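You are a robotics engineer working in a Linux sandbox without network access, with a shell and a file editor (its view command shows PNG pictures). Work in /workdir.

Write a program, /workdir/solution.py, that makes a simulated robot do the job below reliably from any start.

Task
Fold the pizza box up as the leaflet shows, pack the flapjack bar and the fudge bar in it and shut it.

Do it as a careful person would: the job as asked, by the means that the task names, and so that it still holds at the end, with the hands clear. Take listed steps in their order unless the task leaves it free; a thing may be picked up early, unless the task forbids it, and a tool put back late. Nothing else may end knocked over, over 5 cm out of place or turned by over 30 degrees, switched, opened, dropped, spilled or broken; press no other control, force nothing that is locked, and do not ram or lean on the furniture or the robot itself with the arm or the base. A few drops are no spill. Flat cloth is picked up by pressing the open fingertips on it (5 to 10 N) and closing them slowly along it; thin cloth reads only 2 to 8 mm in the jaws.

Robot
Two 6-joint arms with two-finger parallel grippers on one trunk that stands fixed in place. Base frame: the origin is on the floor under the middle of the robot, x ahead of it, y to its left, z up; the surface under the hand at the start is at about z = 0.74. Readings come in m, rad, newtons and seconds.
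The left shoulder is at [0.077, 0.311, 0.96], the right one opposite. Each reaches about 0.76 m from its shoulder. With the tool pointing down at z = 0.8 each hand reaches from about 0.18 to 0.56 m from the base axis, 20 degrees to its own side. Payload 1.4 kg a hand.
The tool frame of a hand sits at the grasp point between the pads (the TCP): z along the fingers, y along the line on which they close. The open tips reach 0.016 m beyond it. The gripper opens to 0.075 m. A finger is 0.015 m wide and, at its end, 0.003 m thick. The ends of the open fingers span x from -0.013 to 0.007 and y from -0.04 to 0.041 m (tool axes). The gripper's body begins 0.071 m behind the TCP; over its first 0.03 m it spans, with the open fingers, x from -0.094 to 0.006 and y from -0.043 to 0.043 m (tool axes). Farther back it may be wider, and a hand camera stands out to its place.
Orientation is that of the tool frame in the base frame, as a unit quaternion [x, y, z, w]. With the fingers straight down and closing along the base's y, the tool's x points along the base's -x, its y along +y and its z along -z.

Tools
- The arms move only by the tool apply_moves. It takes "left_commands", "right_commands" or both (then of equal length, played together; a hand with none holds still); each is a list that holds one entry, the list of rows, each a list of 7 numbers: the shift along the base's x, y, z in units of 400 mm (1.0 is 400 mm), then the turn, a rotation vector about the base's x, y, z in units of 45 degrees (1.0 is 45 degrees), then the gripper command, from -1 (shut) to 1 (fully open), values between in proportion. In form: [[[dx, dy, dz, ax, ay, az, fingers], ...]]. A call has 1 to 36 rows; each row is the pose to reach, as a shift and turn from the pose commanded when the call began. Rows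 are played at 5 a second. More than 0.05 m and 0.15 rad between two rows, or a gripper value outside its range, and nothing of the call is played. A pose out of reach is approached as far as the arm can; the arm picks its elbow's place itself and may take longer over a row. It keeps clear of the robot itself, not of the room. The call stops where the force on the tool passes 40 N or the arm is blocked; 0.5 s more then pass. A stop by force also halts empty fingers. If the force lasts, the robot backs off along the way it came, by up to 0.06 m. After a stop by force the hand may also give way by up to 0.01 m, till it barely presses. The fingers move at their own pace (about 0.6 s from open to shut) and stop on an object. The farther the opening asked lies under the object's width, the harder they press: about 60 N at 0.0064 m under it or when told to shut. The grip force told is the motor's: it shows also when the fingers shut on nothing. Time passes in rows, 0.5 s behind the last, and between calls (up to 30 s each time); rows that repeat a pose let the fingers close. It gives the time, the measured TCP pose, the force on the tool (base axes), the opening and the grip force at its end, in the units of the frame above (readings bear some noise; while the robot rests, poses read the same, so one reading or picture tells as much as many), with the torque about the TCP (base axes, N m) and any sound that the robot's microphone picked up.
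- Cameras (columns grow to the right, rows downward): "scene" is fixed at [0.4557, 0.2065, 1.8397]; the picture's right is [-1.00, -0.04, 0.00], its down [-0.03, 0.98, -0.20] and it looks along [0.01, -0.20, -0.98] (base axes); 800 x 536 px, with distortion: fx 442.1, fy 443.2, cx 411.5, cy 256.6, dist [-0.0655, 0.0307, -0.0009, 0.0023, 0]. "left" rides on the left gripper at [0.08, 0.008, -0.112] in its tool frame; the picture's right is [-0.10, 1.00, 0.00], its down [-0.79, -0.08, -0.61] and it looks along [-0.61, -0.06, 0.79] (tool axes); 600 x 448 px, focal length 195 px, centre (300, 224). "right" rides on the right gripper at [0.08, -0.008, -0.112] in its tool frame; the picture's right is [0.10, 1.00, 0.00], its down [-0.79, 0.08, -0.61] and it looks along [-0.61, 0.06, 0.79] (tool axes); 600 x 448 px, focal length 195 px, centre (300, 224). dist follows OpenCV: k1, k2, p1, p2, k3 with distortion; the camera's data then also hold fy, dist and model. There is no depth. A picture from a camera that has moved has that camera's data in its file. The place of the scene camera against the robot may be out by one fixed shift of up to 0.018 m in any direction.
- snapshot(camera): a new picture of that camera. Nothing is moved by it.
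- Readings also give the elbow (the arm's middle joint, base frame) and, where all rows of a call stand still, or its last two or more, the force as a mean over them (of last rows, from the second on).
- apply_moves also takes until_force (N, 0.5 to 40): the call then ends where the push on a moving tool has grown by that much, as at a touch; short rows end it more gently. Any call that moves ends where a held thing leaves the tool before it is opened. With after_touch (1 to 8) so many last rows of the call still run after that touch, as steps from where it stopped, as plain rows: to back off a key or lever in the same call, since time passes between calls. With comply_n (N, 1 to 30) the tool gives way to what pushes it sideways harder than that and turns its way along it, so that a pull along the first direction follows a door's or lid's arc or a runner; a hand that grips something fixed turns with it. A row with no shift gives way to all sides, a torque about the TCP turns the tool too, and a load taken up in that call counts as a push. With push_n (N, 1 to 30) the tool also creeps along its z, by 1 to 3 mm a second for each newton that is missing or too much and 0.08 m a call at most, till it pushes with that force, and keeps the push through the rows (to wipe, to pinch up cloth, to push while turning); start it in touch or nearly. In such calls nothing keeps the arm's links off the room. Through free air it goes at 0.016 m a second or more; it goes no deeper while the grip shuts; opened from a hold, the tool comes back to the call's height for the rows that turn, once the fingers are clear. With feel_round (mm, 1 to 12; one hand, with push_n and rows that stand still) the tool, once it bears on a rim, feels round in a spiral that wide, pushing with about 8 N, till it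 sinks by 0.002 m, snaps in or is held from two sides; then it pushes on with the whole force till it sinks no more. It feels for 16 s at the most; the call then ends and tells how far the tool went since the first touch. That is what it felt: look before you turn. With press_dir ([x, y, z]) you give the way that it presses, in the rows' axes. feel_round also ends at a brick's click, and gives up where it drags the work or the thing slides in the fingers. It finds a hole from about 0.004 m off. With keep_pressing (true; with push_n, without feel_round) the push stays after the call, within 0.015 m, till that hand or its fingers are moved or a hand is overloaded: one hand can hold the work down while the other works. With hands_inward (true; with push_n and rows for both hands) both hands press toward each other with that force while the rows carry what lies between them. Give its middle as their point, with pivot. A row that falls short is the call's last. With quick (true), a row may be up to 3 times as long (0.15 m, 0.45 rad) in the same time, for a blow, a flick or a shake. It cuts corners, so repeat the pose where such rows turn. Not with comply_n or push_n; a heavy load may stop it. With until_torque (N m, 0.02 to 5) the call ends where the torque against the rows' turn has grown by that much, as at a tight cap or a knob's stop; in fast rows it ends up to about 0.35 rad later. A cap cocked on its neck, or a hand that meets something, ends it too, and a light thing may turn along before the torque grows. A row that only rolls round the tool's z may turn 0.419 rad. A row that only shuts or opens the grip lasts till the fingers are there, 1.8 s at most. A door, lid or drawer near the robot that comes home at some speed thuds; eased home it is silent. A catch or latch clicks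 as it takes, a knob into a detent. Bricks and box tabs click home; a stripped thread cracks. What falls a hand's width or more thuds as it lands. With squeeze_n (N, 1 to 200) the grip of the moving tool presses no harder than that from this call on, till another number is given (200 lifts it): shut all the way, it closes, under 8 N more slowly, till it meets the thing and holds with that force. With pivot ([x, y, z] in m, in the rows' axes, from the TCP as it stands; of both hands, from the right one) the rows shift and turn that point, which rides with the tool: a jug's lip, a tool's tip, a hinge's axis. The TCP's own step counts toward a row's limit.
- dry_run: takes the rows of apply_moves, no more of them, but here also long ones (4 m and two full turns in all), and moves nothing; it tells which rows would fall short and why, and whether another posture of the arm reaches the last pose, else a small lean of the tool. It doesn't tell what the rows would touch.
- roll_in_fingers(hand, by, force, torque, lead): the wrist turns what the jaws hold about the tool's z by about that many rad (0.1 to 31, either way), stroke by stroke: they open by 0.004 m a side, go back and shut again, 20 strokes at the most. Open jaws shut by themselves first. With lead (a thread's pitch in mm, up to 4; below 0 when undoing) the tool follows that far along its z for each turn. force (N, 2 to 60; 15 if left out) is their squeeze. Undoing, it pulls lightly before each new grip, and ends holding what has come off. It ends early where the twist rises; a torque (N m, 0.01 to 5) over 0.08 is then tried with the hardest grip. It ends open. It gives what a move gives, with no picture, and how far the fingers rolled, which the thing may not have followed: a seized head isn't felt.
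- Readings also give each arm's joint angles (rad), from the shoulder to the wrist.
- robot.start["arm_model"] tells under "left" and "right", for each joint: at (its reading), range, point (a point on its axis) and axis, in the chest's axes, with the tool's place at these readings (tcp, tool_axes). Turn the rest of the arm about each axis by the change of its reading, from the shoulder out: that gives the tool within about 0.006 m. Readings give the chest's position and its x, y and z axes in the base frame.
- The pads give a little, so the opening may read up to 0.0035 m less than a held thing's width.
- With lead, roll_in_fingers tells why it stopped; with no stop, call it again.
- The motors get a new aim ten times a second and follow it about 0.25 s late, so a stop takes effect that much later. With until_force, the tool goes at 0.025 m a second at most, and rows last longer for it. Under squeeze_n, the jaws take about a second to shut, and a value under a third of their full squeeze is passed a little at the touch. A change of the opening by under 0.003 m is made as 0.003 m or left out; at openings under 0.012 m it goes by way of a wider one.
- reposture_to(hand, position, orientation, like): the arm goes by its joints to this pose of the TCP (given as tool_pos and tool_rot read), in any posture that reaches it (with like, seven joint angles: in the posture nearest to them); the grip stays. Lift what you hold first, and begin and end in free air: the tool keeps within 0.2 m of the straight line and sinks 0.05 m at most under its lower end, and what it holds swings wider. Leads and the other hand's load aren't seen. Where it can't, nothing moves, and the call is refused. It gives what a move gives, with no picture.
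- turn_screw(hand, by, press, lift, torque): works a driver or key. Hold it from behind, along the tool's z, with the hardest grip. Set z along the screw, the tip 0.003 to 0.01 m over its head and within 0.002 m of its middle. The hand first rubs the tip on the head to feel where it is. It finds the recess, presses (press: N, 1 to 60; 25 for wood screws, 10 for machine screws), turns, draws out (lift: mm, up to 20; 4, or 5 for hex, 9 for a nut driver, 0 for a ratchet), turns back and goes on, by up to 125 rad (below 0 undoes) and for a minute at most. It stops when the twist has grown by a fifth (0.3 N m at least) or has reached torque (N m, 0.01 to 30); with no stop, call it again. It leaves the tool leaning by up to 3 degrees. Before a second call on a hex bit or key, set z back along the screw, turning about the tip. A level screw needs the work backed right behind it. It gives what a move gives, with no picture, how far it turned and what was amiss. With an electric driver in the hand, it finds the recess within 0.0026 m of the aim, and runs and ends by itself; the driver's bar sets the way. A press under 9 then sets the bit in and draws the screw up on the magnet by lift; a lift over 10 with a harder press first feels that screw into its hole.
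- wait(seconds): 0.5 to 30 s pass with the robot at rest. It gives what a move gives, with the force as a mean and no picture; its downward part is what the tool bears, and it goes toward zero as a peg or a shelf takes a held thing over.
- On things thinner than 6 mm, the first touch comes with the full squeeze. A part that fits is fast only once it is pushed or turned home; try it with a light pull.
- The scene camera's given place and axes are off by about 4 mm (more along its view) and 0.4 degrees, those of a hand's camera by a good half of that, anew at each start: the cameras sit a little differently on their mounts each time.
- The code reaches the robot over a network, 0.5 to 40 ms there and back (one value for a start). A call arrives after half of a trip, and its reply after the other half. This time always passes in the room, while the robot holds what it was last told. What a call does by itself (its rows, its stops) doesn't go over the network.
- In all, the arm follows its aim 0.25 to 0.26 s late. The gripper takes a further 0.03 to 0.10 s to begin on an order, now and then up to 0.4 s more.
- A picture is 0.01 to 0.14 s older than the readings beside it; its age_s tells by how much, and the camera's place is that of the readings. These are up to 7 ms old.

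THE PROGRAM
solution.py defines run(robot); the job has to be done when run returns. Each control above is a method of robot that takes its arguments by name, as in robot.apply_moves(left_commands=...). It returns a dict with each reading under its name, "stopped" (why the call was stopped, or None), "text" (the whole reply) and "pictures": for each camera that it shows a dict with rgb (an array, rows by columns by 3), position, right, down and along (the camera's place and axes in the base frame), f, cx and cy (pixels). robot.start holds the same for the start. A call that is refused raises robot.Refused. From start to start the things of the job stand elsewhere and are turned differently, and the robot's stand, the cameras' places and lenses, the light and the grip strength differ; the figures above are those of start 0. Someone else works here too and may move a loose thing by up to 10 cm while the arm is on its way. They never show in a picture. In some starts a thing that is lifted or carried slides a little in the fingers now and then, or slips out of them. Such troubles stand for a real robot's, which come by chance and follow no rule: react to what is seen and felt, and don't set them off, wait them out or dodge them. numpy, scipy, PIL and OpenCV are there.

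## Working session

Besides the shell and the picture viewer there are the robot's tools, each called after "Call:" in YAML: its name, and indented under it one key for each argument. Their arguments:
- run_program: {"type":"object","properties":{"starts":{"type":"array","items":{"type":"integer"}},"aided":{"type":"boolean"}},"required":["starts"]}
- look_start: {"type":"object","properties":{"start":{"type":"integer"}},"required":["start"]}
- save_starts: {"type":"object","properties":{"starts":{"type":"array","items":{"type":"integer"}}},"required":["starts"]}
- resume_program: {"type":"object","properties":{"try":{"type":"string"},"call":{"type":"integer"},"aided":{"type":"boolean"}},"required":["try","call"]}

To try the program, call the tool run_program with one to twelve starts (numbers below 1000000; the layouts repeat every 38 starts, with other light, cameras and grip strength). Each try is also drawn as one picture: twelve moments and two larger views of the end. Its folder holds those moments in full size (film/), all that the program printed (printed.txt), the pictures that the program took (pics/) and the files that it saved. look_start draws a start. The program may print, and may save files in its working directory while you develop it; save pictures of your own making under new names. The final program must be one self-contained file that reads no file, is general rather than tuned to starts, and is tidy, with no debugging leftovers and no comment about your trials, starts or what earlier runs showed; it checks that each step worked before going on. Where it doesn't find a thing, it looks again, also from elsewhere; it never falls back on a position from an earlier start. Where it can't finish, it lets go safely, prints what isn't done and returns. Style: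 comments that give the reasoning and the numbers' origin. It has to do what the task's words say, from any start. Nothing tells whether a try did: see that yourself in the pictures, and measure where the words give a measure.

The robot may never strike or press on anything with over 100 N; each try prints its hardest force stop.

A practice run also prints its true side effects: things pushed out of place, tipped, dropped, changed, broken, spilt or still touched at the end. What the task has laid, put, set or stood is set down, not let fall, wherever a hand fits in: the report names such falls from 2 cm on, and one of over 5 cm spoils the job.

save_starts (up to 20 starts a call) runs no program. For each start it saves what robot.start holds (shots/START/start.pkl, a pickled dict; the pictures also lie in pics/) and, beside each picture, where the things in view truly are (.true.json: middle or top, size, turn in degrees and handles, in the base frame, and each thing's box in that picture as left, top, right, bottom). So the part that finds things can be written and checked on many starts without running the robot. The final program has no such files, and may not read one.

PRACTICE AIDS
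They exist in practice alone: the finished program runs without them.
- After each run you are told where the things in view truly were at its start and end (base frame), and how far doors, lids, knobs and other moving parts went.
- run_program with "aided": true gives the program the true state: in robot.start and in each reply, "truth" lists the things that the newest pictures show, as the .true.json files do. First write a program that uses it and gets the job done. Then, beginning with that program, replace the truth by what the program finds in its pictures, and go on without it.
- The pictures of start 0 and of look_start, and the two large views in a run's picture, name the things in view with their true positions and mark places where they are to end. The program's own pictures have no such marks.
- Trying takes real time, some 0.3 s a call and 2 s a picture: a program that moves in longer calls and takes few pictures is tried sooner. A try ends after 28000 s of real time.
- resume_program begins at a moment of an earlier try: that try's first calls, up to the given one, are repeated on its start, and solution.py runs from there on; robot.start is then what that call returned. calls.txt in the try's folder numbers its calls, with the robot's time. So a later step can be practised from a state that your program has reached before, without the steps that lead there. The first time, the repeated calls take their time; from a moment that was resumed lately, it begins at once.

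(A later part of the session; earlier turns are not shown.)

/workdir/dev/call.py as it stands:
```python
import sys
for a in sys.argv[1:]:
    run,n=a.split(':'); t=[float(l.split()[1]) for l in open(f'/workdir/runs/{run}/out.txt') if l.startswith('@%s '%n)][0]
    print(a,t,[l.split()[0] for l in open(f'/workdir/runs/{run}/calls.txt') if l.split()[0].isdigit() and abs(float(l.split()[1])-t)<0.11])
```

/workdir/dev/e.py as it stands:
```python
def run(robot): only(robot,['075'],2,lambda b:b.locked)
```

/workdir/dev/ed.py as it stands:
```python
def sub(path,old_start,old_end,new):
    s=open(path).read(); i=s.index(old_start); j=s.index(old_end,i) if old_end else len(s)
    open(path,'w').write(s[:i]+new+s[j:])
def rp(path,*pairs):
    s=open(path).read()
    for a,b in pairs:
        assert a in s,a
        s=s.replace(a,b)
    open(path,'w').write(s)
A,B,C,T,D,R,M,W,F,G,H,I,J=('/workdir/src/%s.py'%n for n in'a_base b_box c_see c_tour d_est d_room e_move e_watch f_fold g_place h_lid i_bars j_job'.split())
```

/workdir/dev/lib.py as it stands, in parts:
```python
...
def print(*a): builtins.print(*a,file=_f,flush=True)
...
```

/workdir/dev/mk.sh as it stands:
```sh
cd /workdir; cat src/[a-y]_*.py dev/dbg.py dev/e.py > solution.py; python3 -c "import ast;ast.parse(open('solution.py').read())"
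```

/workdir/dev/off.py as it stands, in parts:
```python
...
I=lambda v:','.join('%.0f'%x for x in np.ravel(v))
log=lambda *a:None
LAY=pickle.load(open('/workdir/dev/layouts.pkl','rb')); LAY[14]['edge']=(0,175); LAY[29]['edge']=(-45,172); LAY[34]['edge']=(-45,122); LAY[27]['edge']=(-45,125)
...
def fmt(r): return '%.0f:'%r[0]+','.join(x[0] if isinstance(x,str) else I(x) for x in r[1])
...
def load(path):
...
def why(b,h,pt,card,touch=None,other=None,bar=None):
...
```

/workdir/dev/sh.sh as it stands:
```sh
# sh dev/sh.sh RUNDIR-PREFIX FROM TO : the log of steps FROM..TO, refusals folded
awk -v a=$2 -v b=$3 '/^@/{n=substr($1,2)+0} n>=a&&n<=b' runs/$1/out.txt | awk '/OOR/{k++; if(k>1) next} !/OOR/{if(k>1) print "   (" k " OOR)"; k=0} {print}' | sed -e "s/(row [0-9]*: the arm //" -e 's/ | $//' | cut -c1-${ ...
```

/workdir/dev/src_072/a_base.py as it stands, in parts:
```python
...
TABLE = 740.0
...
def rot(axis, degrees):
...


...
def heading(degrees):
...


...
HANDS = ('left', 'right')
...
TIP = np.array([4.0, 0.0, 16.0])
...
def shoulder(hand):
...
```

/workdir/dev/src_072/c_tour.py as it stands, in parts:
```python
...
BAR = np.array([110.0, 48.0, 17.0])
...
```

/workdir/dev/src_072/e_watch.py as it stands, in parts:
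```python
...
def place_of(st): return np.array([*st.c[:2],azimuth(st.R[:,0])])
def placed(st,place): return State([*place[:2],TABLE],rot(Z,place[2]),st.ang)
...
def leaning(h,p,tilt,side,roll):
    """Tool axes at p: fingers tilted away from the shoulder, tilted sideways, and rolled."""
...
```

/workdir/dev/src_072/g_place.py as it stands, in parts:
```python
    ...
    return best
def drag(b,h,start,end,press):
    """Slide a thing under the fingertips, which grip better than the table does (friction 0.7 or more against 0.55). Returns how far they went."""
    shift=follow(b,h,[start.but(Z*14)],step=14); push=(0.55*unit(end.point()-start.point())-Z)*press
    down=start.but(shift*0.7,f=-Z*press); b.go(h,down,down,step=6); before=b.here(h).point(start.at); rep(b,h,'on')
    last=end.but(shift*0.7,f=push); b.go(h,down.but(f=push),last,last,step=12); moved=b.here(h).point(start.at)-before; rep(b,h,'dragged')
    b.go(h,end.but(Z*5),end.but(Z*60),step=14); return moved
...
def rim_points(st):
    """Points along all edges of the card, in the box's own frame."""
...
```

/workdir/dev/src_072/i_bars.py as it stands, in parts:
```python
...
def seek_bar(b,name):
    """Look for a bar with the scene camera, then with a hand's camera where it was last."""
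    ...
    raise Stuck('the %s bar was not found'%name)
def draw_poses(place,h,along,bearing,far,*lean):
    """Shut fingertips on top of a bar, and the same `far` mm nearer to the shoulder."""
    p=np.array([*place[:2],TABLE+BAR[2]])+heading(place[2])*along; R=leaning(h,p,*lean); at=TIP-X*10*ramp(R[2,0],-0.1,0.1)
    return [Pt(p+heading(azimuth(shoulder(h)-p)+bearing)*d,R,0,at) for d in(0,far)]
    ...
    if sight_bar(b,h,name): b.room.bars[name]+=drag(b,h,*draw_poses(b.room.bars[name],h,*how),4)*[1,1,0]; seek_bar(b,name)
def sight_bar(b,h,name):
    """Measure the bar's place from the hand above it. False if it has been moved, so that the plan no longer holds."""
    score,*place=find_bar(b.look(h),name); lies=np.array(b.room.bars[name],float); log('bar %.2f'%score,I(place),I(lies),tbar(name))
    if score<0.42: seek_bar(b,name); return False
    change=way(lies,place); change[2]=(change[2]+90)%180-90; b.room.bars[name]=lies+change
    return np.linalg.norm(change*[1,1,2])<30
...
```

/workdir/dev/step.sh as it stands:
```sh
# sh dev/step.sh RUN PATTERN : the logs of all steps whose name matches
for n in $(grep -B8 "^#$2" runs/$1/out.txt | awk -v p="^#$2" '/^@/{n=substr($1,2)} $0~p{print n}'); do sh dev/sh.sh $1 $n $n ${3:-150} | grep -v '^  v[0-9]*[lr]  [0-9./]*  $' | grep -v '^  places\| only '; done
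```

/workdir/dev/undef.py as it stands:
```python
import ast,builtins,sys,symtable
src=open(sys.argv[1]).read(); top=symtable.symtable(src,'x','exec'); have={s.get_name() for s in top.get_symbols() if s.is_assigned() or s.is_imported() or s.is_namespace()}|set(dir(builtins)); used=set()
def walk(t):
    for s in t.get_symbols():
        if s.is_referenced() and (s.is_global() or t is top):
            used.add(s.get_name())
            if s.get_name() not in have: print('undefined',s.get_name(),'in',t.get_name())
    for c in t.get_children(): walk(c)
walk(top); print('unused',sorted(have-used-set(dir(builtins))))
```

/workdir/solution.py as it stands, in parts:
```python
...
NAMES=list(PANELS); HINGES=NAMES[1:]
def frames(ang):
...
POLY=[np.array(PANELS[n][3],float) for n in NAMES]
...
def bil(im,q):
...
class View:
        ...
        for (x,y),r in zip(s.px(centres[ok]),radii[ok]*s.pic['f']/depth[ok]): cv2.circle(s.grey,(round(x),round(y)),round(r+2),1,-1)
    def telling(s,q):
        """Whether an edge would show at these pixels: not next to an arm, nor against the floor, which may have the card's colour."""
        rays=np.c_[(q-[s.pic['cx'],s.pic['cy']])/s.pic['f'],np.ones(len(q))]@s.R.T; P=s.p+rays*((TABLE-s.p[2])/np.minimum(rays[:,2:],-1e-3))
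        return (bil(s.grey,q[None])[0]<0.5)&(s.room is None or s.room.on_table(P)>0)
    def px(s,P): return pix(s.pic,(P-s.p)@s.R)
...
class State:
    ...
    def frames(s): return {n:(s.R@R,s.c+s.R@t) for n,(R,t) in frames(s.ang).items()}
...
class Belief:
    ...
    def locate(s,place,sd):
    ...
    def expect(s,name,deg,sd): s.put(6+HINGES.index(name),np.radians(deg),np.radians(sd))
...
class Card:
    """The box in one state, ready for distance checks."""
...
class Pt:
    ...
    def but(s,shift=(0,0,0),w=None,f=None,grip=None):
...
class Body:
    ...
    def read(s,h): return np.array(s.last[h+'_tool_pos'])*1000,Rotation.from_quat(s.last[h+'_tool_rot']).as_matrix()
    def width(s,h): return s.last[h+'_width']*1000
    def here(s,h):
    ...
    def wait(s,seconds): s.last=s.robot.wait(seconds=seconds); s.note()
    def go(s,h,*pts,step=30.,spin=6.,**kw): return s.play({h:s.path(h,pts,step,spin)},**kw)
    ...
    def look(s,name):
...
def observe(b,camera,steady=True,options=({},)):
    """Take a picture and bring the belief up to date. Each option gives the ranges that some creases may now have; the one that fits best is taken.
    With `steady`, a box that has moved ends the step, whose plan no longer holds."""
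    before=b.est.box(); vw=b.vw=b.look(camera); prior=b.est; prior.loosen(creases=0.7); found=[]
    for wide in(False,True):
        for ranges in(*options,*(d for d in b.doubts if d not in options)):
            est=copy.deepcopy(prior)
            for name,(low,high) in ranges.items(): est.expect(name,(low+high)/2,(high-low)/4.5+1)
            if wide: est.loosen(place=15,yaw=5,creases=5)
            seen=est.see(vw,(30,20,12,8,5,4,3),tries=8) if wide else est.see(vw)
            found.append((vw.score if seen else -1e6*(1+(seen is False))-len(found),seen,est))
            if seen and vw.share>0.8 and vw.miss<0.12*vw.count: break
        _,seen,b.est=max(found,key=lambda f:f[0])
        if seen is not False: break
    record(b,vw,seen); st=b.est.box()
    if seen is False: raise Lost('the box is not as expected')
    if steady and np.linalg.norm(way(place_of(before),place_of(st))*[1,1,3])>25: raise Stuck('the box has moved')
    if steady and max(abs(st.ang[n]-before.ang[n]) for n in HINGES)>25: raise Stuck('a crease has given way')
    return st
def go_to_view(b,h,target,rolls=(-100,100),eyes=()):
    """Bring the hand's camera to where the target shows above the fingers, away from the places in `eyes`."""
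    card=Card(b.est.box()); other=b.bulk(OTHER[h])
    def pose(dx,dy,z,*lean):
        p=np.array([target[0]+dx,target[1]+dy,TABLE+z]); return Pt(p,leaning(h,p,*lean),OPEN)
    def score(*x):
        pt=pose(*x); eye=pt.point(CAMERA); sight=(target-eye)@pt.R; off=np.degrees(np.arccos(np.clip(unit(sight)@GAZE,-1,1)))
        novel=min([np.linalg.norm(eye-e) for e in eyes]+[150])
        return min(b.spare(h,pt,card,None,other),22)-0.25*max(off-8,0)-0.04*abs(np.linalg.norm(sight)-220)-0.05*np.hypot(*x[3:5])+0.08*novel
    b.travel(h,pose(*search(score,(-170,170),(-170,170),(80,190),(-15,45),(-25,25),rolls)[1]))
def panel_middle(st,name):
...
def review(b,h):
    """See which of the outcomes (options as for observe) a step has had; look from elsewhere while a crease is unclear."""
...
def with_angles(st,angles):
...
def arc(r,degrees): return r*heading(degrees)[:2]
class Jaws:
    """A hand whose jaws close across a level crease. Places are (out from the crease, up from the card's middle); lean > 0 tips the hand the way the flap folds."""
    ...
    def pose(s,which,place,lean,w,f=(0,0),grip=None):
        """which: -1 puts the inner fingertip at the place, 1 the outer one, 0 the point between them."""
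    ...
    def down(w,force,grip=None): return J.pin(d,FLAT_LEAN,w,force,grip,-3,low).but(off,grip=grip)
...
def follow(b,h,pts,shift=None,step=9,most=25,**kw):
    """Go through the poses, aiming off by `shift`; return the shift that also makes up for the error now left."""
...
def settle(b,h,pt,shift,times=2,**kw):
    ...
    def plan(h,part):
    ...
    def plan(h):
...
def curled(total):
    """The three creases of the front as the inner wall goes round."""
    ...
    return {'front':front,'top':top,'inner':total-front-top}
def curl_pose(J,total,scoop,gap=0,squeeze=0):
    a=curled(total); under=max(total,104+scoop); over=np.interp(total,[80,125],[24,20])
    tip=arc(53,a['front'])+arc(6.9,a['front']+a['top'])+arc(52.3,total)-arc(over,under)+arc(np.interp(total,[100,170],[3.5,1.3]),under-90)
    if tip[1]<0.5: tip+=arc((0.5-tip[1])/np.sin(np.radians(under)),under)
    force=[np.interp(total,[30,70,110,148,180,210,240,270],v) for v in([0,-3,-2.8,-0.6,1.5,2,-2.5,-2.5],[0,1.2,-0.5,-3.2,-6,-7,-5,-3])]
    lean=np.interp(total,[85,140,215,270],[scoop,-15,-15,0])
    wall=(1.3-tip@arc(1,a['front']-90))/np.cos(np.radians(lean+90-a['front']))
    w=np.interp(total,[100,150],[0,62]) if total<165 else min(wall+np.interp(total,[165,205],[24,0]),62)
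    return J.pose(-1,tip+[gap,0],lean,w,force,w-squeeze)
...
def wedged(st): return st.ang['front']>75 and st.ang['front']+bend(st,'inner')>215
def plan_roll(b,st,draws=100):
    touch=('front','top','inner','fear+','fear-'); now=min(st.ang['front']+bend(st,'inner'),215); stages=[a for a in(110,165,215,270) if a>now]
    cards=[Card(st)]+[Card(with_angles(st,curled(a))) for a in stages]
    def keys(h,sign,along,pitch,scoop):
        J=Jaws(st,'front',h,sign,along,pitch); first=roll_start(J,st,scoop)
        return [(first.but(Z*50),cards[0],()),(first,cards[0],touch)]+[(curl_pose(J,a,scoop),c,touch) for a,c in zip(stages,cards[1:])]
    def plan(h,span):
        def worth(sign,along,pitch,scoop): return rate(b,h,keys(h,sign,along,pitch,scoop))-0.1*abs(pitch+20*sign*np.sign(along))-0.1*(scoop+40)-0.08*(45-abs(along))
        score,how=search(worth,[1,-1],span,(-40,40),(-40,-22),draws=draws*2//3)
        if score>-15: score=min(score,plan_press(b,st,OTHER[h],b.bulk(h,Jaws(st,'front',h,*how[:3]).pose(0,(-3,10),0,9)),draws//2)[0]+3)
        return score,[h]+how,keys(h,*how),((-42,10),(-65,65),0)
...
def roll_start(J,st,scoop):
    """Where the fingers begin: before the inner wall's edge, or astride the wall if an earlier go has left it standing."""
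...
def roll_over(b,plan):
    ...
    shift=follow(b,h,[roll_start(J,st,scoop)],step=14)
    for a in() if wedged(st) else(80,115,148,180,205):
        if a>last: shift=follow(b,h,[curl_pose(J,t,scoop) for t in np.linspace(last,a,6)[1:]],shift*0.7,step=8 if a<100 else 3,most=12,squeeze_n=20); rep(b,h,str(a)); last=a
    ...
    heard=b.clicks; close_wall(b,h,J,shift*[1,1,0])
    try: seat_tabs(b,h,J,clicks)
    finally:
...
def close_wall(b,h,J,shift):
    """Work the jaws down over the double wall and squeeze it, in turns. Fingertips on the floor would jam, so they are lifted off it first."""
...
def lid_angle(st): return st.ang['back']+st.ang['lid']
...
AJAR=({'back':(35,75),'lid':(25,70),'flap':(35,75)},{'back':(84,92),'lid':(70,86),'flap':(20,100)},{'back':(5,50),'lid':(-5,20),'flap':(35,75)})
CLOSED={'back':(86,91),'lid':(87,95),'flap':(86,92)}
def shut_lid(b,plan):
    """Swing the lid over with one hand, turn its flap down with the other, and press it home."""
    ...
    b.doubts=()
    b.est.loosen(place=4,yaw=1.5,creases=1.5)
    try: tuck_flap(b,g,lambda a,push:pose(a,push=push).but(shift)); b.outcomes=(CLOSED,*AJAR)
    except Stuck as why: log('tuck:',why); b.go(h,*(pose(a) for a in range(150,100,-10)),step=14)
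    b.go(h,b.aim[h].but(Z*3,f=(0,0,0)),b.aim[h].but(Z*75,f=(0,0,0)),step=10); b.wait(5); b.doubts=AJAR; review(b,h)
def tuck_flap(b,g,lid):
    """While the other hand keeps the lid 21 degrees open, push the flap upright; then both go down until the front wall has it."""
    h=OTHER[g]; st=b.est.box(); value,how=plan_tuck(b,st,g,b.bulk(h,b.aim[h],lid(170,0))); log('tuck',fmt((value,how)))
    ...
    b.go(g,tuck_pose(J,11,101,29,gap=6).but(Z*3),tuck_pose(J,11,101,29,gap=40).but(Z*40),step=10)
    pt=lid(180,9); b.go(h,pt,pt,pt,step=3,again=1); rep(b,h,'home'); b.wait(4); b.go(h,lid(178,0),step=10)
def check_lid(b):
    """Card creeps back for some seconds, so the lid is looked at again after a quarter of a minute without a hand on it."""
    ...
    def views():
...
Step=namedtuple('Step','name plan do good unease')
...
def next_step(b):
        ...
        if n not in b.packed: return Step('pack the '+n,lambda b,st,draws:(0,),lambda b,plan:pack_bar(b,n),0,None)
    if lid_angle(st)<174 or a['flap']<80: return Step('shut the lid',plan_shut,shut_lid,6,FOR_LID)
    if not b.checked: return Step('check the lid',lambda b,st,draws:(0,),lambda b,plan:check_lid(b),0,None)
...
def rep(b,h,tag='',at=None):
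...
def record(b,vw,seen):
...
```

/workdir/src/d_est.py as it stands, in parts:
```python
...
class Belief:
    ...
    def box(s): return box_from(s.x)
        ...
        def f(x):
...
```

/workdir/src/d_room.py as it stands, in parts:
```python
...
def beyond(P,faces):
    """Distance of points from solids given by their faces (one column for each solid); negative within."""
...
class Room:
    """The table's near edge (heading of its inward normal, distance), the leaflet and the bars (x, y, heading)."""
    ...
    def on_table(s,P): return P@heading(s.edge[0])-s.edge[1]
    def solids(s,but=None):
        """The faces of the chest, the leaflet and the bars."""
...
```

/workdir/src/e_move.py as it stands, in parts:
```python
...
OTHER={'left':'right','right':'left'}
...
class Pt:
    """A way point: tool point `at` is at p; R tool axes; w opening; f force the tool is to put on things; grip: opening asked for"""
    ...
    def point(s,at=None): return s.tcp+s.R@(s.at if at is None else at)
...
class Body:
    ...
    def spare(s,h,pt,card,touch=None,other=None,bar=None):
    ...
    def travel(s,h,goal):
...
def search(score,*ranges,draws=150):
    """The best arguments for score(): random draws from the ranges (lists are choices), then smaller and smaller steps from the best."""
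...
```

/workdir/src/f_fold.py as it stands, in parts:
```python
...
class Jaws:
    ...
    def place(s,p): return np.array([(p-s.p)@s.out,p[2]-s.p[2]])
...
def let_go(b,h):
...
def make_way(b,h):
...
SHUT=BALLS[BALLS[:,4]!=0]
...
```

```bash
cd /workdir; cat > /tmp/p.py <<'E'
exec(open('/workdir/dev/ed.py').read())
sub(F,"def curl_pose(","ROLLED=",'''def curl_pose(J,total,scoop,gap=0):
    """The inner fingertip behind the inner wall, until that has come up and leans over the ears."""
    a=curled(total); under=max(total,104+scoop)
    tip=arc(53,a['front'])+arc(6.9,a['front']+a['top'])+arc(52.3,total)-arc(np.interp(total,[80,125],[24,20]),under)+arc(np.interp(total,[100,170],[3.5,1.3]),under-90)
    if tip[1]<0.5: tip+=arc((0.5-tip[1])/np.sin(np.radians(under)),under)
    force=[np.interp(total,[30,70,110,148],v) for v in([0,-3,-3,-2.5],[0,1.2,-0.3,-2])]
    return J.pose(-1,tip+[gap,0],np.interp(total,[85,140],[scoop,-15]),np.interp(total,[100,150],[0,62]),force)
# total angle: the inner fingertip's place (out, up), the opening and the force (out, up)
OVER={158:(-35,76,62,-3,-2),168:(-28,68,62,0.5,-3),183:(-27,58,55,1,-5),205:(-30,45,40,1,-6)}
def over_pose(J,total):
    """The fingertip slides out along the inner wall for a long lever, then draws the front wall back off the ears, which it would jam, and presses down."""
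    out,up,w,*force=OVER[total]; return J.pose(-1,(out,up),-15,w,force)
''')
sub(F,"def plan_roll(","    def plan(h,span)",'''def plan_roll(b,st,draws=100):
    touch=('front','top','inner','fear+','fear-'); cards=[Card(st)]+[Card(with_angles(st,curled(a))) for a in(110,158,205,270)]
    def keys(h,sign,along,pitch,scoop):
        J=Jaws(st,'front',h,sign,along,pitch); first=roll_start(J,st,scoop); poses=curl_pose(J,110,scoop),over_pose(J,158),over_pose(J,205),J.pose(1,(1.3,16),0,35)
        return [(first.but(Z*50),cards[0],()),(first,cards[0],touch)]+[(pt,c,touch) for pt,c in zip(poses,cards[1:])][2*wedged(st):]
''')
sub(F,"    for a in() if wedged(st)","    try: seat_tabs",'''    if not wedged(st):
        for a in(a for a in(80,115,140) if a>last):
            shift=follow(b,h,[curl_pose(J,t,scoop) for t in np.linspace(last,a,6)[1:]],shift*0.7,step=8 if a<100 else 4,most=12,squeeze_n=20); rep(b,h,str(a)); last=a
        pt=over_pose(J,158); shift=settle(b,h,pt,follow(b,h,[pt,pt],shift*0.7,step=4,most=16),1,most=16); shift-=J.out*(shift@J.out); rep(b,h,'158')
        for a in(168,183,205): shift=follow(b,h,[over_pose(J,a)]*2,shift*0.7,step=3,most=12); rep(b,h,str(a))
        if b.err[2]<-7: b.go(h,*[b.aim[h].but(f=J.out*5-Z*14)]*3,step=3,again=1,carry_on=True); rep(b,h,'harder')
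    heard=b.clicks; close_wall(b,h,J,shift*[1,1,0])
    if b.width(h)<5: b.outcomes=b.outcomes[2:]
''')
rp(W,("            if seen and vw.share>0.8 and vw.miss<0.12*vw.count: break\n","            if seen and vw.share>0.88 and vw.miss<0.07*vw.count: break\n"))
E
python3 /tmp/p.py; echo "def run(robot): only(robot,['075'],1)" > dev/e.py; sh dev/mk.sh; python3 dev/undef.py solution.py
cat > dev/last.sh <<'E'
# sh dev/last.sh N... : whole logs of these runs
for n in "$@"; do for d in runs/$n*; do echo == $d; sh dev/sh.sh $(basename $d) 1 99 ${W:-150} | grep -v '^  v[0-9]*[lr]  [0-9./]*  $'; done; done
E
```

```text
unused ['I1', 'box_state', 'finger', 'run']
```

Call:
resume_program:
  try: "075_start16"
  call: 248
  aided: true

```text
start 16: the program ran to its end; ended at 682 s after 40 calls; force stops 0; side effects: none; picture: runs/078_start16/film.png
truly, at the start (base frame, m): pizza box middle [0.387, -0.144, 0.741], turned 158.0 degrees; flapjack bar middle [0.295, 0.195, 0.748], turned 30.0 degrees; pizza box inside top [0.386, -0.145, 0.743], turned 158.0 degrees; fudge bar middle [0.592, 0.143, 0.748], turned 103.0 degrees; pizza box right side middle [0.282, -0.102, 0.741], turned to 0.0 degrees (shut 90.0, open 0.0); pizza box right back ear middle [0.238, -0.211, 0.741], turned to 0.0 degrees (shut 90.0, open 0.0); pizza box right front ear middle [0.325, 0.007, 0.741], turned to -0.0 degrees (shut 90.0, open 0.0); pizza box back wall middle [0.343, -0.254, 0.741], turned to -0.0 degrees (shut 90.0, open 0.0); pizza box inner wall middle [0.452, 0.021, 0.741], turned to -0.0 degrees (shut 90.0, open 0.0); pizza box wall top middle [0.442, -0.006, 0.741], turned to -0.0 degrees (shut 90.0, open 0.0); pizza box front wall middle [0.43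, -0.034, 0.741], turned to -0.0 degrees (shut 90.0, open 0.0); pizza box left side middle [0.492, -0.186, 0.741], turned to -0.0 degrees (shut 90.0, open 0.0); pizza box right lid wing middle [0.204, -0.324, 0.741], turned to 0.0 degrees (shut 90.0, open 0.0); pizza box left back ear middle [0.448, -0.295, 0.741], turned to 0.0 degrees (shut 90.0, open 0.0); pizza box lid middle [0.301, -0.359, 0.741], turned to 0.0 degrees (shut 90.0, open 0.0); pizza box left front ear middle [0.535, -0.077, 0.741], turned to -0.0 degrees (shut 90.0, open 0.0)
truly, at the end (base frame, m): pizza box middle [0.41, -0.141, 0.742], turned 156.0 degrees; flapjack bar middle [0.295, 0.195, 0.748], turned 30.0 degrees; pizza box inside top [0.41, -0.142, 0.743], turned 156.0 degrees; fudge bar middle [0.592, 0.143, 0.748], turned 103.0 degrees; pizza box lid middle [0.318, -0.353, 0.741], turned to 0.0 degrees (shut 90.0, open 0.0); pizza box right lid wing middle [0.223, -0.315, 0.742], turned to 0.1 degrees (shut 90.0, open 0.0); pizza box lid flap middle [0.275, -0.452, 0.742], turned to 0.0 degrees (shut 90.0, open 0.0); pizza box right back ear middle [0.323, -0.198, 0.769], turned to 91.6 degrees (shut 90.0, open 0.0); pizza box left lid wing middle [0.411, -0.397, 0.742], turned to 0.0 degrees (shut 90.0, open 0.0); pizza box back wall middle [0.363, -0.249, 0.741], turned to -0.0 degrees (shut 90.0, open 0.0); pizza box left back ear middle [0.428, -0.245, 0.769], turned to 89.0 degrees (shut 90.0, open 0.0); pizza box right side middle [0.331, -0.106, 0.768], turned to 88.8 degrees (shut 90.0, open 0.0); pizza box left side middle [0.49, -0.175, 0.768], turned to 88.8 degrees (shut 90.0, open 0.0); pizza box wall top middle [0.446, -0.059, 0.795], turned to 79.9 degrees (shut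 90.0, open 0.0); pizza box inner wall middle [0.444, -0.063, 0.77], turned to 99.2 degrees (shut 90.0, open 0.0); pizza box right front ear middle [0.393, -0.036, 0.769], turned to 89.6 degrees (shut 90.0, open 0.0)
truly, parts that move: pizza box right side turns from 90 (shut) to 0 (open) degrees: 0 at the start, 0 to 88.8 on the way, 88.8 at the end; pizza box right back ear turns from 90 (shut) to 0 (open) degrees: 0 at the start, 0 to 91.6 on the way, 91.6 at the end; pizza box right front ear turns from 90 (shut) to 0 (open) degrees: -0 at the start, -0 to 107 on the way, 89.6 at the end; pizza box back wall turns from 90 (shut) to 0 (open) degrees: -0 at the start, -0.2 to 0.1 on the way, -0 at the end; pizza box inner wall turns from 90 (shut) to 0 (open) degrees: -0 at the start, -0 to 122.6 on the way, 99.2 at the end; pizza box wall top turns from 90 (shut) to 0 (open) degrees: -0 at the start, -0 to 81.4 on the way, 79.9 at the end; pizza box front wall turns from 90 (shut) to 0 (open) degrees: -0 at the start, -0 to 93.6 on the way, 89.6 at the end; pizza box left side turns from 90 (shut) to 0 (open) degrees: -0 at the start, -0 to 88.8 on the way, 88.8 at the end
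The box is folded, packed and shut.
```

```bash
cd /workdir; sh dev/last.sh 078
```

```text
== runs/078_start16
@15 604.6
#roll the front 11:l,1,45,-20,-40 hold -38,6,0,14,4,-23 t605 cpu3
  v1r  0.90/227 top=4 inner=21 side+=84 side-=84 fear+=71 fear-=73 bear+=92 bear-=89 B410,-136,67 
    hold r -42,9,2 e -5,2,-1 F -1,0,21 w0/40
    80 l 153,45,49 e -2,0,-2 F 3,-2,-2 w0/40 | front=24 top=12 inner=38
    115 l 114,46,77 e -5,1,1 F 2,-1,-2 w18/0 | front=63 inner=34 side+=78 side-=78 fear+=82 fear-=82
    140 l 86,47,81 e -3,2,3 F 3,6,2 w50/0 | front=83 top=10 fear+=88 fear-=88
    158 l 57,46,78 e 0,1,0 F 4,3,1 w63/0 | front=94 top=15 inner=44 fear+=107 fear-=107
    168 l 61,44,72 e -3,-1,3 F 1,3,5 w63/0 | inner=50 fear+=102 fear-=102
    183 l 63,43,63 e -2,-2,4 F 0,2,7 w54/1 | front=90 inner=70 fear+=93 fear-=93
    205 l 61,44,56 e -1,-1,9 F 1,4,12 w41/0 | top=14 inner=82
    harder l 66,44,49 e 2,-2,7 F 0,2,17 w42/3 | top=10 inner=94 side+=80 side-=80
    down l 91,44,40 e -5,-3,22 F 5,5,18 w35/2 | top=16 inner=101 side+=82 side-=82 fear+=91 fear-=91
    hard l 87,43,41 e -7,-3,24 F 1,2,14 w22/52 | top=19 inner=115 side+=84 side-=84 fear+=90 fear-=90
    down l 91,47,15 e -5,1,-2 F 4,2,15 w35/1 | top=26 inner=118 side+=85 side-=85
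    up l 93,45,20 e -2,0,3 F 2,4,1 w35/2
    hard l 94,44,20 e 0,-2,3 F -2,-2,0 w8/50 | top=57 inner=123 side+=88 side-=88
    eased l 89,46,2 e -1,1,-9 F 1,0,5 w11/7
   !! row 6 (left hand): the held thing left the tool|ose 
press 9 86,-43,52,10,29,-4
  v3r  0.96/92 top=60 inner=120 ERR top:82~2 inner:97~2
    15 r 83,-44,55 e -3,-3,1 F 2,-3,15 w1/0
   !!  ['heard: click, click']
    30 r 80,-41,50 e -5,0,-4 F 1,-2,26 w1/0 | top=81 inner=99
  v4l  0.91/169 B410,-141,67 
```

```bash
cd /workdir; cat > /tmp/p.py <<'E'
exec(open('/workdir/dev/ed.py').read())
sub(I,"def draw_poses(","def sight_bar",'''def draw_poses(place,h,along,bearing,far,low,*lean):
    """Shut fingers 5 mm behind a bar's far side, their tips `low` above the table, and the same after a pull of `far` mm. `along` counts toward the shoulder."""
    p=np.array([*place[:2],TABLE]); a,n=(v*np.sign(v@(p-shoulder(h))) for v in(heading(place[2]),heading(place[2]+90))); R=leaning(h,p,*lean)
    L=(SHUT[:,:3]-TIP)@R.T; r=SHUT[:,3]; z=low-(L[:,2]-r).min(); behind=(r-L@n)[z+L[:,2]-r<BAR[2]].max()+BAR[1]/2+5
    return [Pt(p-a*along+n*behind+Z*z-rot(Z,bearing)@n*d,R,0) for d in(0,far)]
def plan_draw(b,st,name,draws=100):
    """A bar pulled a little toward its near end swings into line with the arm, which suits the grasp."""
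    card=Card(st); lies=np.array(b.room.bars[name],float); rim=(rim_points(st)@st.R.T+st.c)*[1,1,0]+Z*TABLE; middle=np.array([*lies[:2],TABLE])
    def score(h,along,bearing,far,low,*lean):
        start,end=draw_poses(lies,h,along,bearing,far,low,*lean); m=min(b.spare(h,pt,card,(),bar=name) for pt in(start,end,start.but(Z*30)))
        if m<-15: return m
        P=middle+np.outer([0.25,0.5,0.75],end.tcp-start.tcp); free=min(cdist(P,rim).min(),beyond(P,b.room.solids(name)).min(),b.room.on_table(P).min())-62
        return min(m,6)+0.3*min(free,0)-0.08*np.linalg.norm((P[-1]-shoulder(h))[:2])-0.2*abs(along-7)-0.06*abs(bearing)-0.5*low+48
    return max((search(score,[h],(-10,35),(-30,30),(60,140),(0,8),(15,62),(-35,35),(-112,112),draws=3*draws) for h in HANDS),key=lambda f:f[0])
def draw_bar(b,name):
    """Hook a bar that is too far off for a grasp, and pull it nearer."""
    value,(h,*how)=plan_draw(b,b.est.box(),name); log('draw %.0f'%value,h,I(how)); make_way(b,OTHER[h]); let_go(b,h)
    b.travel(h,draw_poses(b.room.bars[name],h,*how)[0].but(Z*45))
    if sight_bar(b,h,name): b.room.bars[name]+=drag(b,h,*draw_poses(b.room.bars[name],h,*how),1.5,24)*[0.7,0.7,0]; seek_bar(b,name)
''')
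rp(G,('''def drag(b,h,start,end,press):
    """Slide a thing under the fingertips, which grip better than the table does (friction 0.7 or more against 0.55). Returns how far they went."""
    shift=follow(b,h,[start.but(Z*14)],step=14)''','''def drag(b,h,start,end,press,above=14):
    """Come down from `above`, and slide the fingertips along with this press. Returns how far they went."""
    shift=follow(b,h,[start.but(Z*above)],step=14)'''))
E
python3 /tmp/p.py; cat > /tmp/t.py <<'E'
exec(open('/workdir/dev/off.py').read())
b=load('075_start2/ck_33'); st=b.est.box(); print(I(place_of(st)))
for k in (2,3,9,13,21,24,27,28,31,12):
    L=LAY[k]; b.room=Room(L['edge'],L['leaf'],{'fudge':L['bars']['fudge']}); s=placed(st,(430,-70,95)); t=time.time()
    v=plan_draw(b,s,'fudge'); P=draw_poses(np.array(L['bars']['fudge']),*v[1]); print(k,I(L['bars']['fudge']),fmt(v),[why(b,v[1][0],p,Card(s),(),bar='fudge') for p in P],I(P[0].point()),'%.0fs'%(time.time()-t))
E
python3 /tmp/t.py; sh dev/step.sh 075_start0 'shut' 130 | tail -42 | head -30; ls runs/075_start0/v*.jpg | tail -22 | tr '\n' ' ' | sed 's/runs.075_start0.//g'
```

```text
480,13,82
2 683,70,73 8:l,6,-1,140,3,50,-11,-102 ['table@26:13 reach:14', 'top@90:9 table@26:13'] 743,58,745 2s
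3 674,19,-139 6:l,7,1,139,4,46,-29,-104 ['reach:7 table@26:14', 'front@71:8 table@26:14'] 706,-28,746 2s
9 670,77,99 9:l,7,-11,140,0,51,-28,-111 ['table@90:8 j6:50', 'table@90:8 side-@71:22'] 740,95,742 2s
13 693,10,-80 -0:l,7,-24,106,6,59,-12,-73 ['reach:8 table@134:12', 'fear-@90:8 table@134:12'] 747,27,748 1s
21 703,18,-155 1:l,7,5,140,6,62,-14,-80 ['table@90:7 reach:8', 'table@90:7 front@90:12'] 722,-38,748 2s
24 640,-6,-104 7:l,6,-27,139,2,51,-1,84 ['reach:9 table@26:11', 'table@26:11 front@134:16'] 704,-15,744 2s
27 723,187,107 8:l,7,-8,140,0,52,16,93 ['reach:9 table@26:9', 'table@26:9 top@134:52'] 782,212,742 1s
28 677,-158,107 8:r,6,1,88,1,52,18,80 ['table@26:12 reach:12', 'bear-@121:8 table@26:12'] 739,-133,743 2s
31 662,-33,-43 2:r,8,-1,77,6,57,13,75 ['reach:14 table@26:15', 'side-@90:7 table@26:15'] 694,12,748 2s
12 672,-162,-21 6:r,7,-6,70,0,35,15,97 ['table@26:15 reach:27', 'leaf:7 bear-@90:10'] 682,-117,741 2s
    159 r -12,-3,87 e 5,-3,4 F -1,0,3 w0/46 | lid=64 B380,-103,74
tuck 14:1,0,-5
    on l 98,0,117 e 0,0,2 F 3,7,-1 w0/46
    0.5 l 81,2,99 e 0,2,-2 F 5,9,0 w0/46 | back=89 lid=67 flap=86
    1 l 66,3,101 e 1,3,1 F 6,1,1 w0/46 | back=85 lid=72 flap=105 bear+=89 bear-=89
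    set l 65,1,99 e 0,1,0 F 6,7,1 w0/46
    in l 66,-1,62 e -12,7,4 F 1,0,1 w0/46 | back=87 lid=85 flap=92 B377,-117,73
    in r -26,1,67 e -1,-2,-1 F -1,-2,4 w0/46
    deeper r -26,1,60 e -2,-2,0 F -1,-1,6 w0/46 | lid=89 flap=90
    home r -25,0,51 e -1,-3,-1 F -2,1,13 w0/46 | back=89 lid=93 flap=87 side+=90 bear+=91 bear-=91
  v112r  0.42/94  ERR lid:89~1
@32 1215.6
#shut the lid 7:r,-1,0,2,-40 hold 89,0,52,20,-30,25 t1216 cpu164
  v115l  0.46/105  ERR lid:84~2 flap:78~2
    hold l 93,2,52 e 3,1,-2 F 0,1,15 w3/0 | back=88 lid=94 flap=85
  v116r  0.42/70  ERR lid:87~2 flap:60~15
    under r -36,2,113 e 1,2,0 F -1,3,0 w0/46
    159 r -19,1,81 e -2,0,-2 F -1,1,1 w0/46
tuck 14:1,0,-6
  v117l  0.67/116  ERR lid:69~2 flap:60~26 bear+:95~4 wing+:83~1
    on l 99,0,115 e 0,0,3 F 2,9,-1 w0/46
    0.5 l 77,3,94 e -6,3,-2 F 1,5,-1 w0/46
    1 l 53,3,103 e -14,3,8 F 3,5,0 w0/46
    set l 62,0,96 e -6,0,1 F -1,-1,-1 w0/46
    in l 71,2,64 e -19,4,9 F -1,-1,1 w0/46
    in r -15,0,66 e -3,1,-6 F 0,-1,2 w0/46
    deeper r -17,3,54 e -6,5,-11 F -1,1,2 w0/45
    home r -16,3,51 e -6,4,-5 F -2,1,12 w0/45 | back=90 lid=92 flap=88
  v118r  0.54/116 back=88 lid=94 flap=86 ERR back:27~6 lid:7~6 flap:55~10 bear+:95~6 wing+:83~2
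  v119r  0.26/26  ERR lid:84~2 flap:60~18 wing+:83~2
v103_right.jpg v104_right.jpg v105_right.jpg v106_left.jpg v107_right.jpg v108_right.jpg v109_left.jpg v110_right.jpg v111_left.jpg v112_right.jpg v113_right.jpg v114_right.jpg v115_left.jpg v116_right.jpg v117_left.jpg v118_right.jpg v119_right.jpg v120_right.jpg v121_right.jpg v122_right.jpg v123_left.jpg v124_left.jpg 
```

```bash
cd /workdir; python3 dev/tile.py view/a.jpg 3 0.8 runs/075_start0/v112_right.jpg runs/075_start0/v113_right.jpg runs/075_start0/v114_right.jpg runs/075_start0/v116_right.jpg runs/075_start0/v118_right.jpg runs/075_start0/v120_right.jpg; grep -E '^  v1(1[2-9]|2)' runs/075_start0/out.txt | cut -c1-140; grep -c 'Hook a bar' src/i_bars.py
```

```text
  v12r  0.88/134  
  v112r  0.42/94  ERR lid:89~1
  v113r  0.42/50  ERR lid:79~4 flap:60~18 bear+:95~5
  v114r  0.48/89  ERR lid:83~2 flap:79~2
  v115l  0.46/105  ERR lid:84~2 flap:78~2
  v116r  0.42/70  ERR lid:87~2 flap:60~15
  v117l  0.67/116  ERR lid:69~2 flap:60~26 bear+:95~4 wing+:83~1
  v118r  0.54/116 back=88 lid=94 flap=86 ERR back:27~6 lid:7~6 flap:55~10 bear+:95~6 wing+:83~2
  v119r  0.26/26  ERR lid:84~2 flap:60~18 wing+:83~2
  v120r  0.57/102  ERR lid:48~16 flap:55~9 wing+:83~2
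  v121r  0.44/48  ERR lid:77~5 flap:60~18 wing+:83~2
  v122r  0.63/84  ERR lid:88~1 flap:57~4 wing+:83~2
  v123l  0.87/86  ERR back:55~9 lid:48~10 flap:55~10 wing+:83~3
  v124l  0.49/115  ERR lid:84~6 flap:66~10 wing+:83~3
1
```

View /workdir/view/a.jpg

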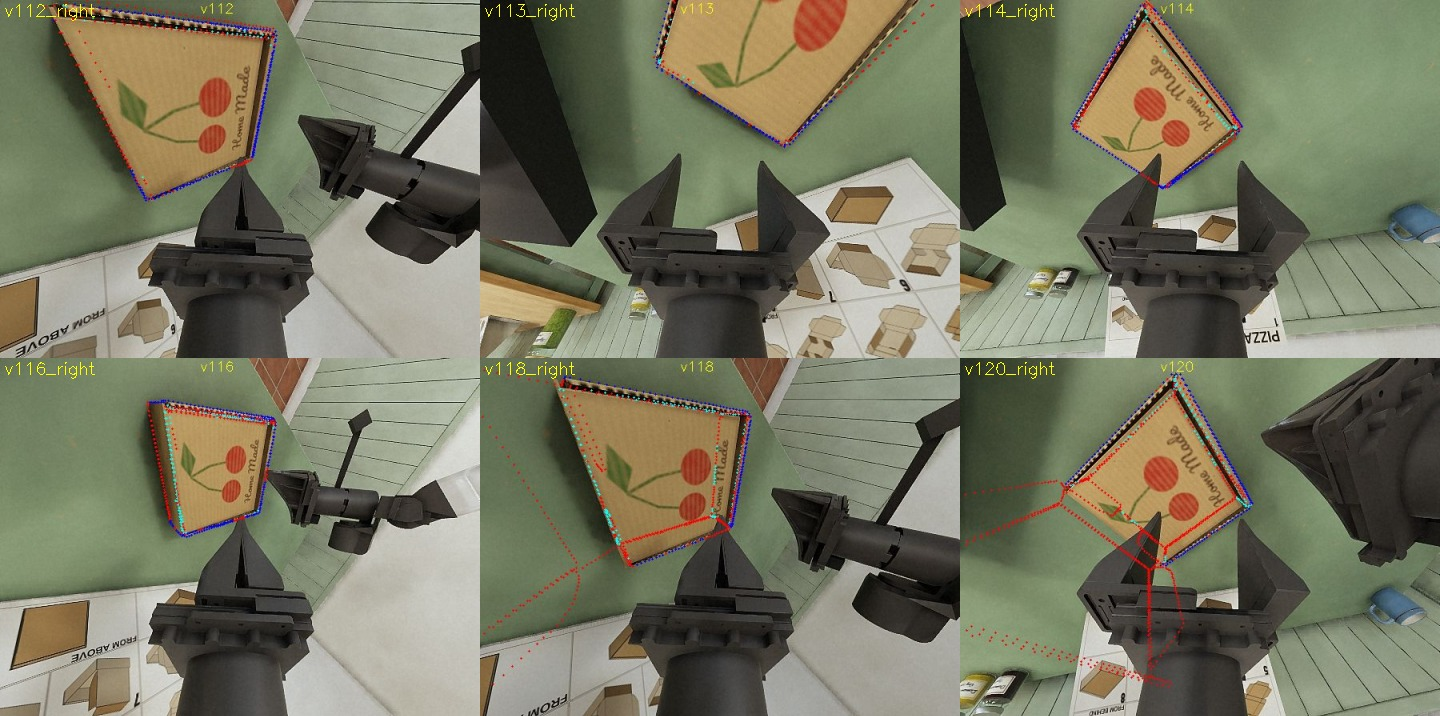

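```bash
cd /workdir; cat > /tmp/p.py <<'E'
exec(open('/workdir/dev/ed.py').read())
rp(W,("def go_to_view(b,h,target,rolls=(-100,100),eyes=()):","def go_to_view(b,h,target,rolls=(-100,100),eyes=(),near=None):"),
("away from the places in `eyes`.","away from the places in `eyes`, or near a given one."),
("        novel=min([np.linalg.norm(eye-e) for e in eyes]+[150])\n","        novel=min([np.linalg.norm(eye-e) for e in eyes]+[150]) if near is None else -2*np.linalg.norm(eye-near)\n"),
("(-170,170),(-170,170),(80,190)","(-200,200),(-200,200),(70,190)"))
sub(H,"AJAR=(","def shut_lid",'''AJAR=({'back':(35,75),'lid':(25,70),'flap':(35,75)},{'back':(84,92),'lid':(65,86),'flap':(20,100)},{'back':(5,50),'lid':(-5,20),'flap':(35,75)})
LID=('back','lid','flap')
LID_STATES=((89,92,88),(88,80,95),(88,70,60),(80,58,55),(55,48,55),(27,7,55))
def expect_lid(b,angles,sd):
    for n,a in zip(LID,angles): b.est.expect(n,a,sd)
''')
sub(H,"    try: tuck_flap","def tuck_flap",'''    try: home=tuck_flap(b,g,lambda a,push:pose(a,push=push).but(shift))
    except Stuck as why: log('tuck:',why); home=False; b.go(h,*(pose(a) for a in range(150,100,-10)),step=14)
    b.go(h,b.aim[h].but(Z*3,f=(0,0,0)),b.aim[h].but(Z*75,f=(0,0,0)),step=10)
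    if home: expect_lid(b,LID_STATES[0],1); b.outcomes=()
    else: b.doubts=AJAR; review(b,h)
''')
rp(H,("b.wait(4); b.go(h,lid(178,0),step=10)\n","b.wait(min(6*b.tries['shut the lid'],30)); home=b.here(h).point(pt.at)[2]<TABLE+66; b.go(h,lid(178,0),step=10); return home\n"),
("until the front wall has it.","until the front wall has it. True if the lid went down to the rim."))
sub(H,"def check_lid(",None,'''def cover(vw,evidence,corners):
    """The sum of the evidence within the outline that these panels have in the picture."""
    mask=np.zeros(evidence.shape,np.uint8)
    for P in corners: cv2.fillConvexPoly(mask,np.round(np.clip(vw.px(P),-3000,3000)*8).astype(np.int32),1,shift=3)
    return cv2.mean(evidence,mask)[0]*cv2.countNonZero(mask)
def lid_state(st,views):
    """The state of the lid whose outline takes in most card and least table. A shut box shows few clear edges, and its shaded walls count for neither."""
    pixels=np.indices(views[0].card.shape)[::-1].reshape(2,-1).T.astype(float); found=[]
    evidence=[(vw.card-0.45)*(1-vw.grey)*(vw.room.on_table(vw.ground(pixels))>0).reshape(vw.card.shape) for vw in views]
    for angles in LID_STATES:
        F=frames({**st.ang,**dict(zip(LID,angles))}); corners=[F[n][1]+P@F[n][0][:,:2].T for n,P in zip(NAMES,POLY) if 'ear' not in n]
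        def score(*shift):
            s=placed(st,place_of(st)+shift); return sum(cover(vw,e,[s.c+P@s.R.T for P in corners]) for vw,e in zip(views,evidence))
        found.append((*search(score,(-25,25),(-25,25),(-7,7),draws=120),angles))
    log('lid',[(I(f[0]),I(f[1])) for f in found]); _,shift,angles=max(found); return place_of(st)+shift,angles
def check_lid(b):
    """Card creeps back for some seconds, so the lid is left alone for a quarter of a minute. Seen at a slant from the side and from behind, a lid that has risen hides some table."""
    for h in HANDS: make_way(b,h)
    b.wait(15); views=[]
    for u,v in((0,190),(-190,0)):
        st=b.est.box(); eye=st.c+st.R@[u,v,200]; h='left' if eye[1]>100 else 'right'; make_way(b,OTHER[h])
        go_to_view(b,h,st.c+st.R@[20,0,50],near=eye); views.append(b.look(h)); place,angles=lid_state(st,views); b.est.locate(place,5); record(b,views[-1],None); log(I((views[-1].p-st.c)@st.R))
        if sum(angles[:2])<150: break
    expect_lid(b,angles,1); b.checked=angles==LID_STATES[0]
    if not b.checked: b.outcomes=({n:(a-9,a+9) for n,a in zip(LID,angles)},)
''')
sub(C,"    def telling(","    def px(",'''    def ground(s,q):
        """Where the rays through these pixels meet the table's plane."""
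        rays=np.c_[(q-[s.pic['cx'],s.pic['cy']])/s.pic['f'],np.ones(len(q))]@s.R.T; return s.p+rays*((TABLE-s.p[2])/np.minimum(rays[:,2:],-1e-3))
    def telling(s,q):
        """Whether an edge would show at these pixels: not next to an arm, nor against the floor, which may have the card's colour."""
        return (bil(s.grey,q[None])[0]<0.5)&(s.room is None or s.room.on_table(s.ground(q))>0)
''')
rp(J,("if lid_angle(st)<174 or a['flap']<80: return Step('shut the lid'","if lid_angle(st)<178 or a['flap']<80: return Step('shut the lid'"))
E
python3 /tmp/p.py; echo "def run(robot): only(robot,['075'],3)" > dev/e.py; sh dev/mk.sh; python3 dev/undef.py solution.py; grep -B3 '^#shut' runs/075_start0/out.txt | grep '^@' | head -1;  python3 dev/call.py 075_start0:31
```

```text
unused ['I1', 'box_state', 'finger', 'run']
@30 1122.5
075_start0:31 1182.5 ['530', '531']
```

Call:
resume_program:
  try: "075_start2"
  call: 541
  aided: true

```text
start 2: the program ran to its end; ended at 1309 s after 39 calls; force stops 1, the hardest at 40 N; side effects: none; picture: runs/079_start2/film.png
truly, at the start (base frame, m): pizza box middle [0.393, -0.017, 0.741], turned 131.0 degrees; flapjack bar middle [0.594, 0.215, 0.748], turned -124.0 degrees; pizza box inside top [0.392, -0.018, 0.743], turned 131.0 degrees; fudge bar middle [0.683, 0.07, 0.748], turned 73.0 degrees; pizza box back wall middle [0.304, -0.095, 0.741], turned to -0.0 degrees (shut 90.0, open 0.0); pizza box left back ear middle [0.379, -0.179, 0.741], turned to 0.0 degrees (shut 90.0, open 0.0); pizza box lid middle [0.219, -0.169, 0.741], turned to 0.0 degrees (shut 90.0, open 0.0); pizza box right back ear middle [0.23, -0.009, 0.741], turned to 0.0 degrees (shut 90.0, open 0.0); pizza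 box left lid wing middle [0.284, -0.249, 0.741], turned to 0.0 degrees (shut 90.0, open 0.0); pizza box right lid wing middle [0.149, -0.094, 0.741], turned to 0.0 degrees (shut 90.0, open 0.0); pizza box left side middle [0.467, -0.102, 0.741], turned to -0.0 degrees (shut 90.0, open 0.0); pizza box right side middle [0.318, 0.068, 0.741], turned to -0.0 degrees (shut 90.0, open 0.0); pizza box lid flap middle [0.138, -0.241, 0.741], turned to 0.0 degrees (shut 90.0, open 0.0); pizza box front wall middle [0.482, 0.061, 0.741], turned to -0.0 degrees (shut 90.0, open 0.0); pizza box left front ear middle [0.556, -0.024, 0.741], turned to -0.0 degrees (shut 90.0, open 0.0); pizza box right front ear middle [0.407, 0.146, 0.741], turned to -0.0 degrees (shut 90.0, open 0.0)
truly, at the end (base frame, m): pizza box middle [0.458, 0.037, 0.741], turned -173.0 degrees; flapjack bar middle [0.418, 0.027, 0.751], turned 97.0 degrees; pizza box inside top [0.458, 0.035, 0.743], turned -173.0 degrees; fudge bar middle [0.503, 0.011, 0.767], turned 80.0 degrees; pizza box lid flap middle [0.495, -0.26, 0.861], turned to 53.0 degrees (shut 90.0, open 0.0); pizza box right lid wing middle [0.403, -0.183, 0.823], turned to 90.4 degrees (shut 90.0, open 0.0); pizza box lid middle [0.485, -0.179, 0.803], turned to -1.6 degrees (shut 90.0, open 0.0); pizza box wall top middle [0.447, 0.125, 0.795], turned to 79.0 degrees (shut 90.0, open 0.0); pizza box front wall middle [0.447, 0.128, 0.768], turned to 89.6 degrees (shut 90.0, open 0.0); pizza box inner wall middle [0.448, 0.121, 0.77], turned to 100.0 degrees (shut 90.0, open 0.0); pizza box left lid wing middle [0.567, -0.163, 0.823], turned to 86.6 degrees (shut 90.0, open 0.0); leaflet middle [0.644, -0.385, 0.873], turned -147.0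 degrees; pizza box right back ear middle [0.412, -0.057, 0.769], turned to 91.2 degrees (shut 90.0, open 0.0); pizza box right side middle [0.372, 0.026, 0.768], turned to 88.7 degrees (shut 90.0, open 0.0); pizza box back wall middle [0.472, -0.078, 0.754], turned to 27.0 degrees (shut 90.0, open 0.0)
truly, parts that move: pizza box back wall turns from 90 (shut) to 0 (open) degrees: -0 at the start, -1.3 to 75.9 on the way, 27 at the end; pizza box left back ear turns from 90 (shut) to 0 (open) degrees: 0 at the start, -10.2 to 157.5 on the way, 83.8 at the end; pizza box lid turns from 90 (shut) to 0 (open) degrees: 0 at the start, -1.6 to 7.2 on the way, -1.6 at the end; pizza box right back ear turns from 90 (shut) to 0 (open) degrees: 0 at the start, -5.1 to 160.1 on the way, 91.2 at the end; pizza box left lid wing turns from 90 (shut) to 0 (open) degrees: 0 at the start, 0 to 153.8 on the way, 86.6 at the end; pizza box right lid wing turns from 90 (shut) to 0 (open) degrees: 0 at the start, 0 to 153.2 on the way, 90.4 at the end; pizza box left side turns from 90 (shut) to 0 (open) degrees: -0 at the start, -0 to 139.6 on the way, 88.7 at the end; pizza box right side turns from 90 (shut) to 0 (open) degrees: -0 at the start, -0 to 137.1 on the way, 88.7 at the end
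The box is folded, packed and shut.
```

```bash
cd /workdir; sh dev/last.sh 079; tail -3 runs/079*/printed.txt
```

```text
== runs/079_start2
@33 1227.8
#pack the fudge 0  t1228 cpu1
-51:r,-2,-34,360,180,1,-25,-60,-12
draw 5 left 8,-30,138,2,54,-23,-109
bar 0.58 688,72,72 688,72,74 true 683,70,748,73,0
    on l 83,-269,1 e 2,1,-3 F 1,10,3 w0/44 | front=90 top=79 inner=100 back=28 flap=53 side-=89 fear+=90 fear-=90 bear-=91 wing+=90 wing-=87 B478,25,8
    dragged l 171,-166,3 e 2,-1,0 F -2,-4,0 w0/44 | side+=89 bear+=91 B452,37,96
seek fudge 0.60 604,164,78 true 600,168,748,80,0
@34 1246.2
#pack the fudge 0  t1246 cpu3
5:l,-2,-34,360,0,-1,0,-8,-9
bar 0.62 604,164,84 604,164,78 true 600,168,748,80,0
    down l 167,-102,15 e 1,0,0 F 1,2,1 w75/0
    grip l 167,-102,13 e 1,0,-2 F 0,-1,0 w49/8
    over l 1,-30,106 e 3,4,-12 F -4,-7,0 w48/6 | lid=-2
    set l -3,-36,46 e -1,-2,32 F 0,3,9 w47/7 | bear-=87
bar 0.22 -55,-76,-82 -2,-34,360 true 503,11,767,80,90
seek fudge 0.37 496,8,76 true 503,11,767,80,90
seek fudge 0.36 496,8,76 true 503,11,767,80,90
seek fudge 0.38 496,8,76 true 503,11,767,80,90
seek fudge 0.00 -100,-800,178 true 503,11,767,80,90
seek fudge 0.42 520,4,92 true 503,11,767,80,90
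@35 1296.5
#shut the lid 13:r,-1,0,-37,-40 hold 89,1,52,13,-20,34 t1296 cpu11
  v1l  0.73/172 bear-=84 B458,37,97 ERR flap:72~5 bear-:89~5
STUCK the box has moved
The box is folded, packed and shut.
```

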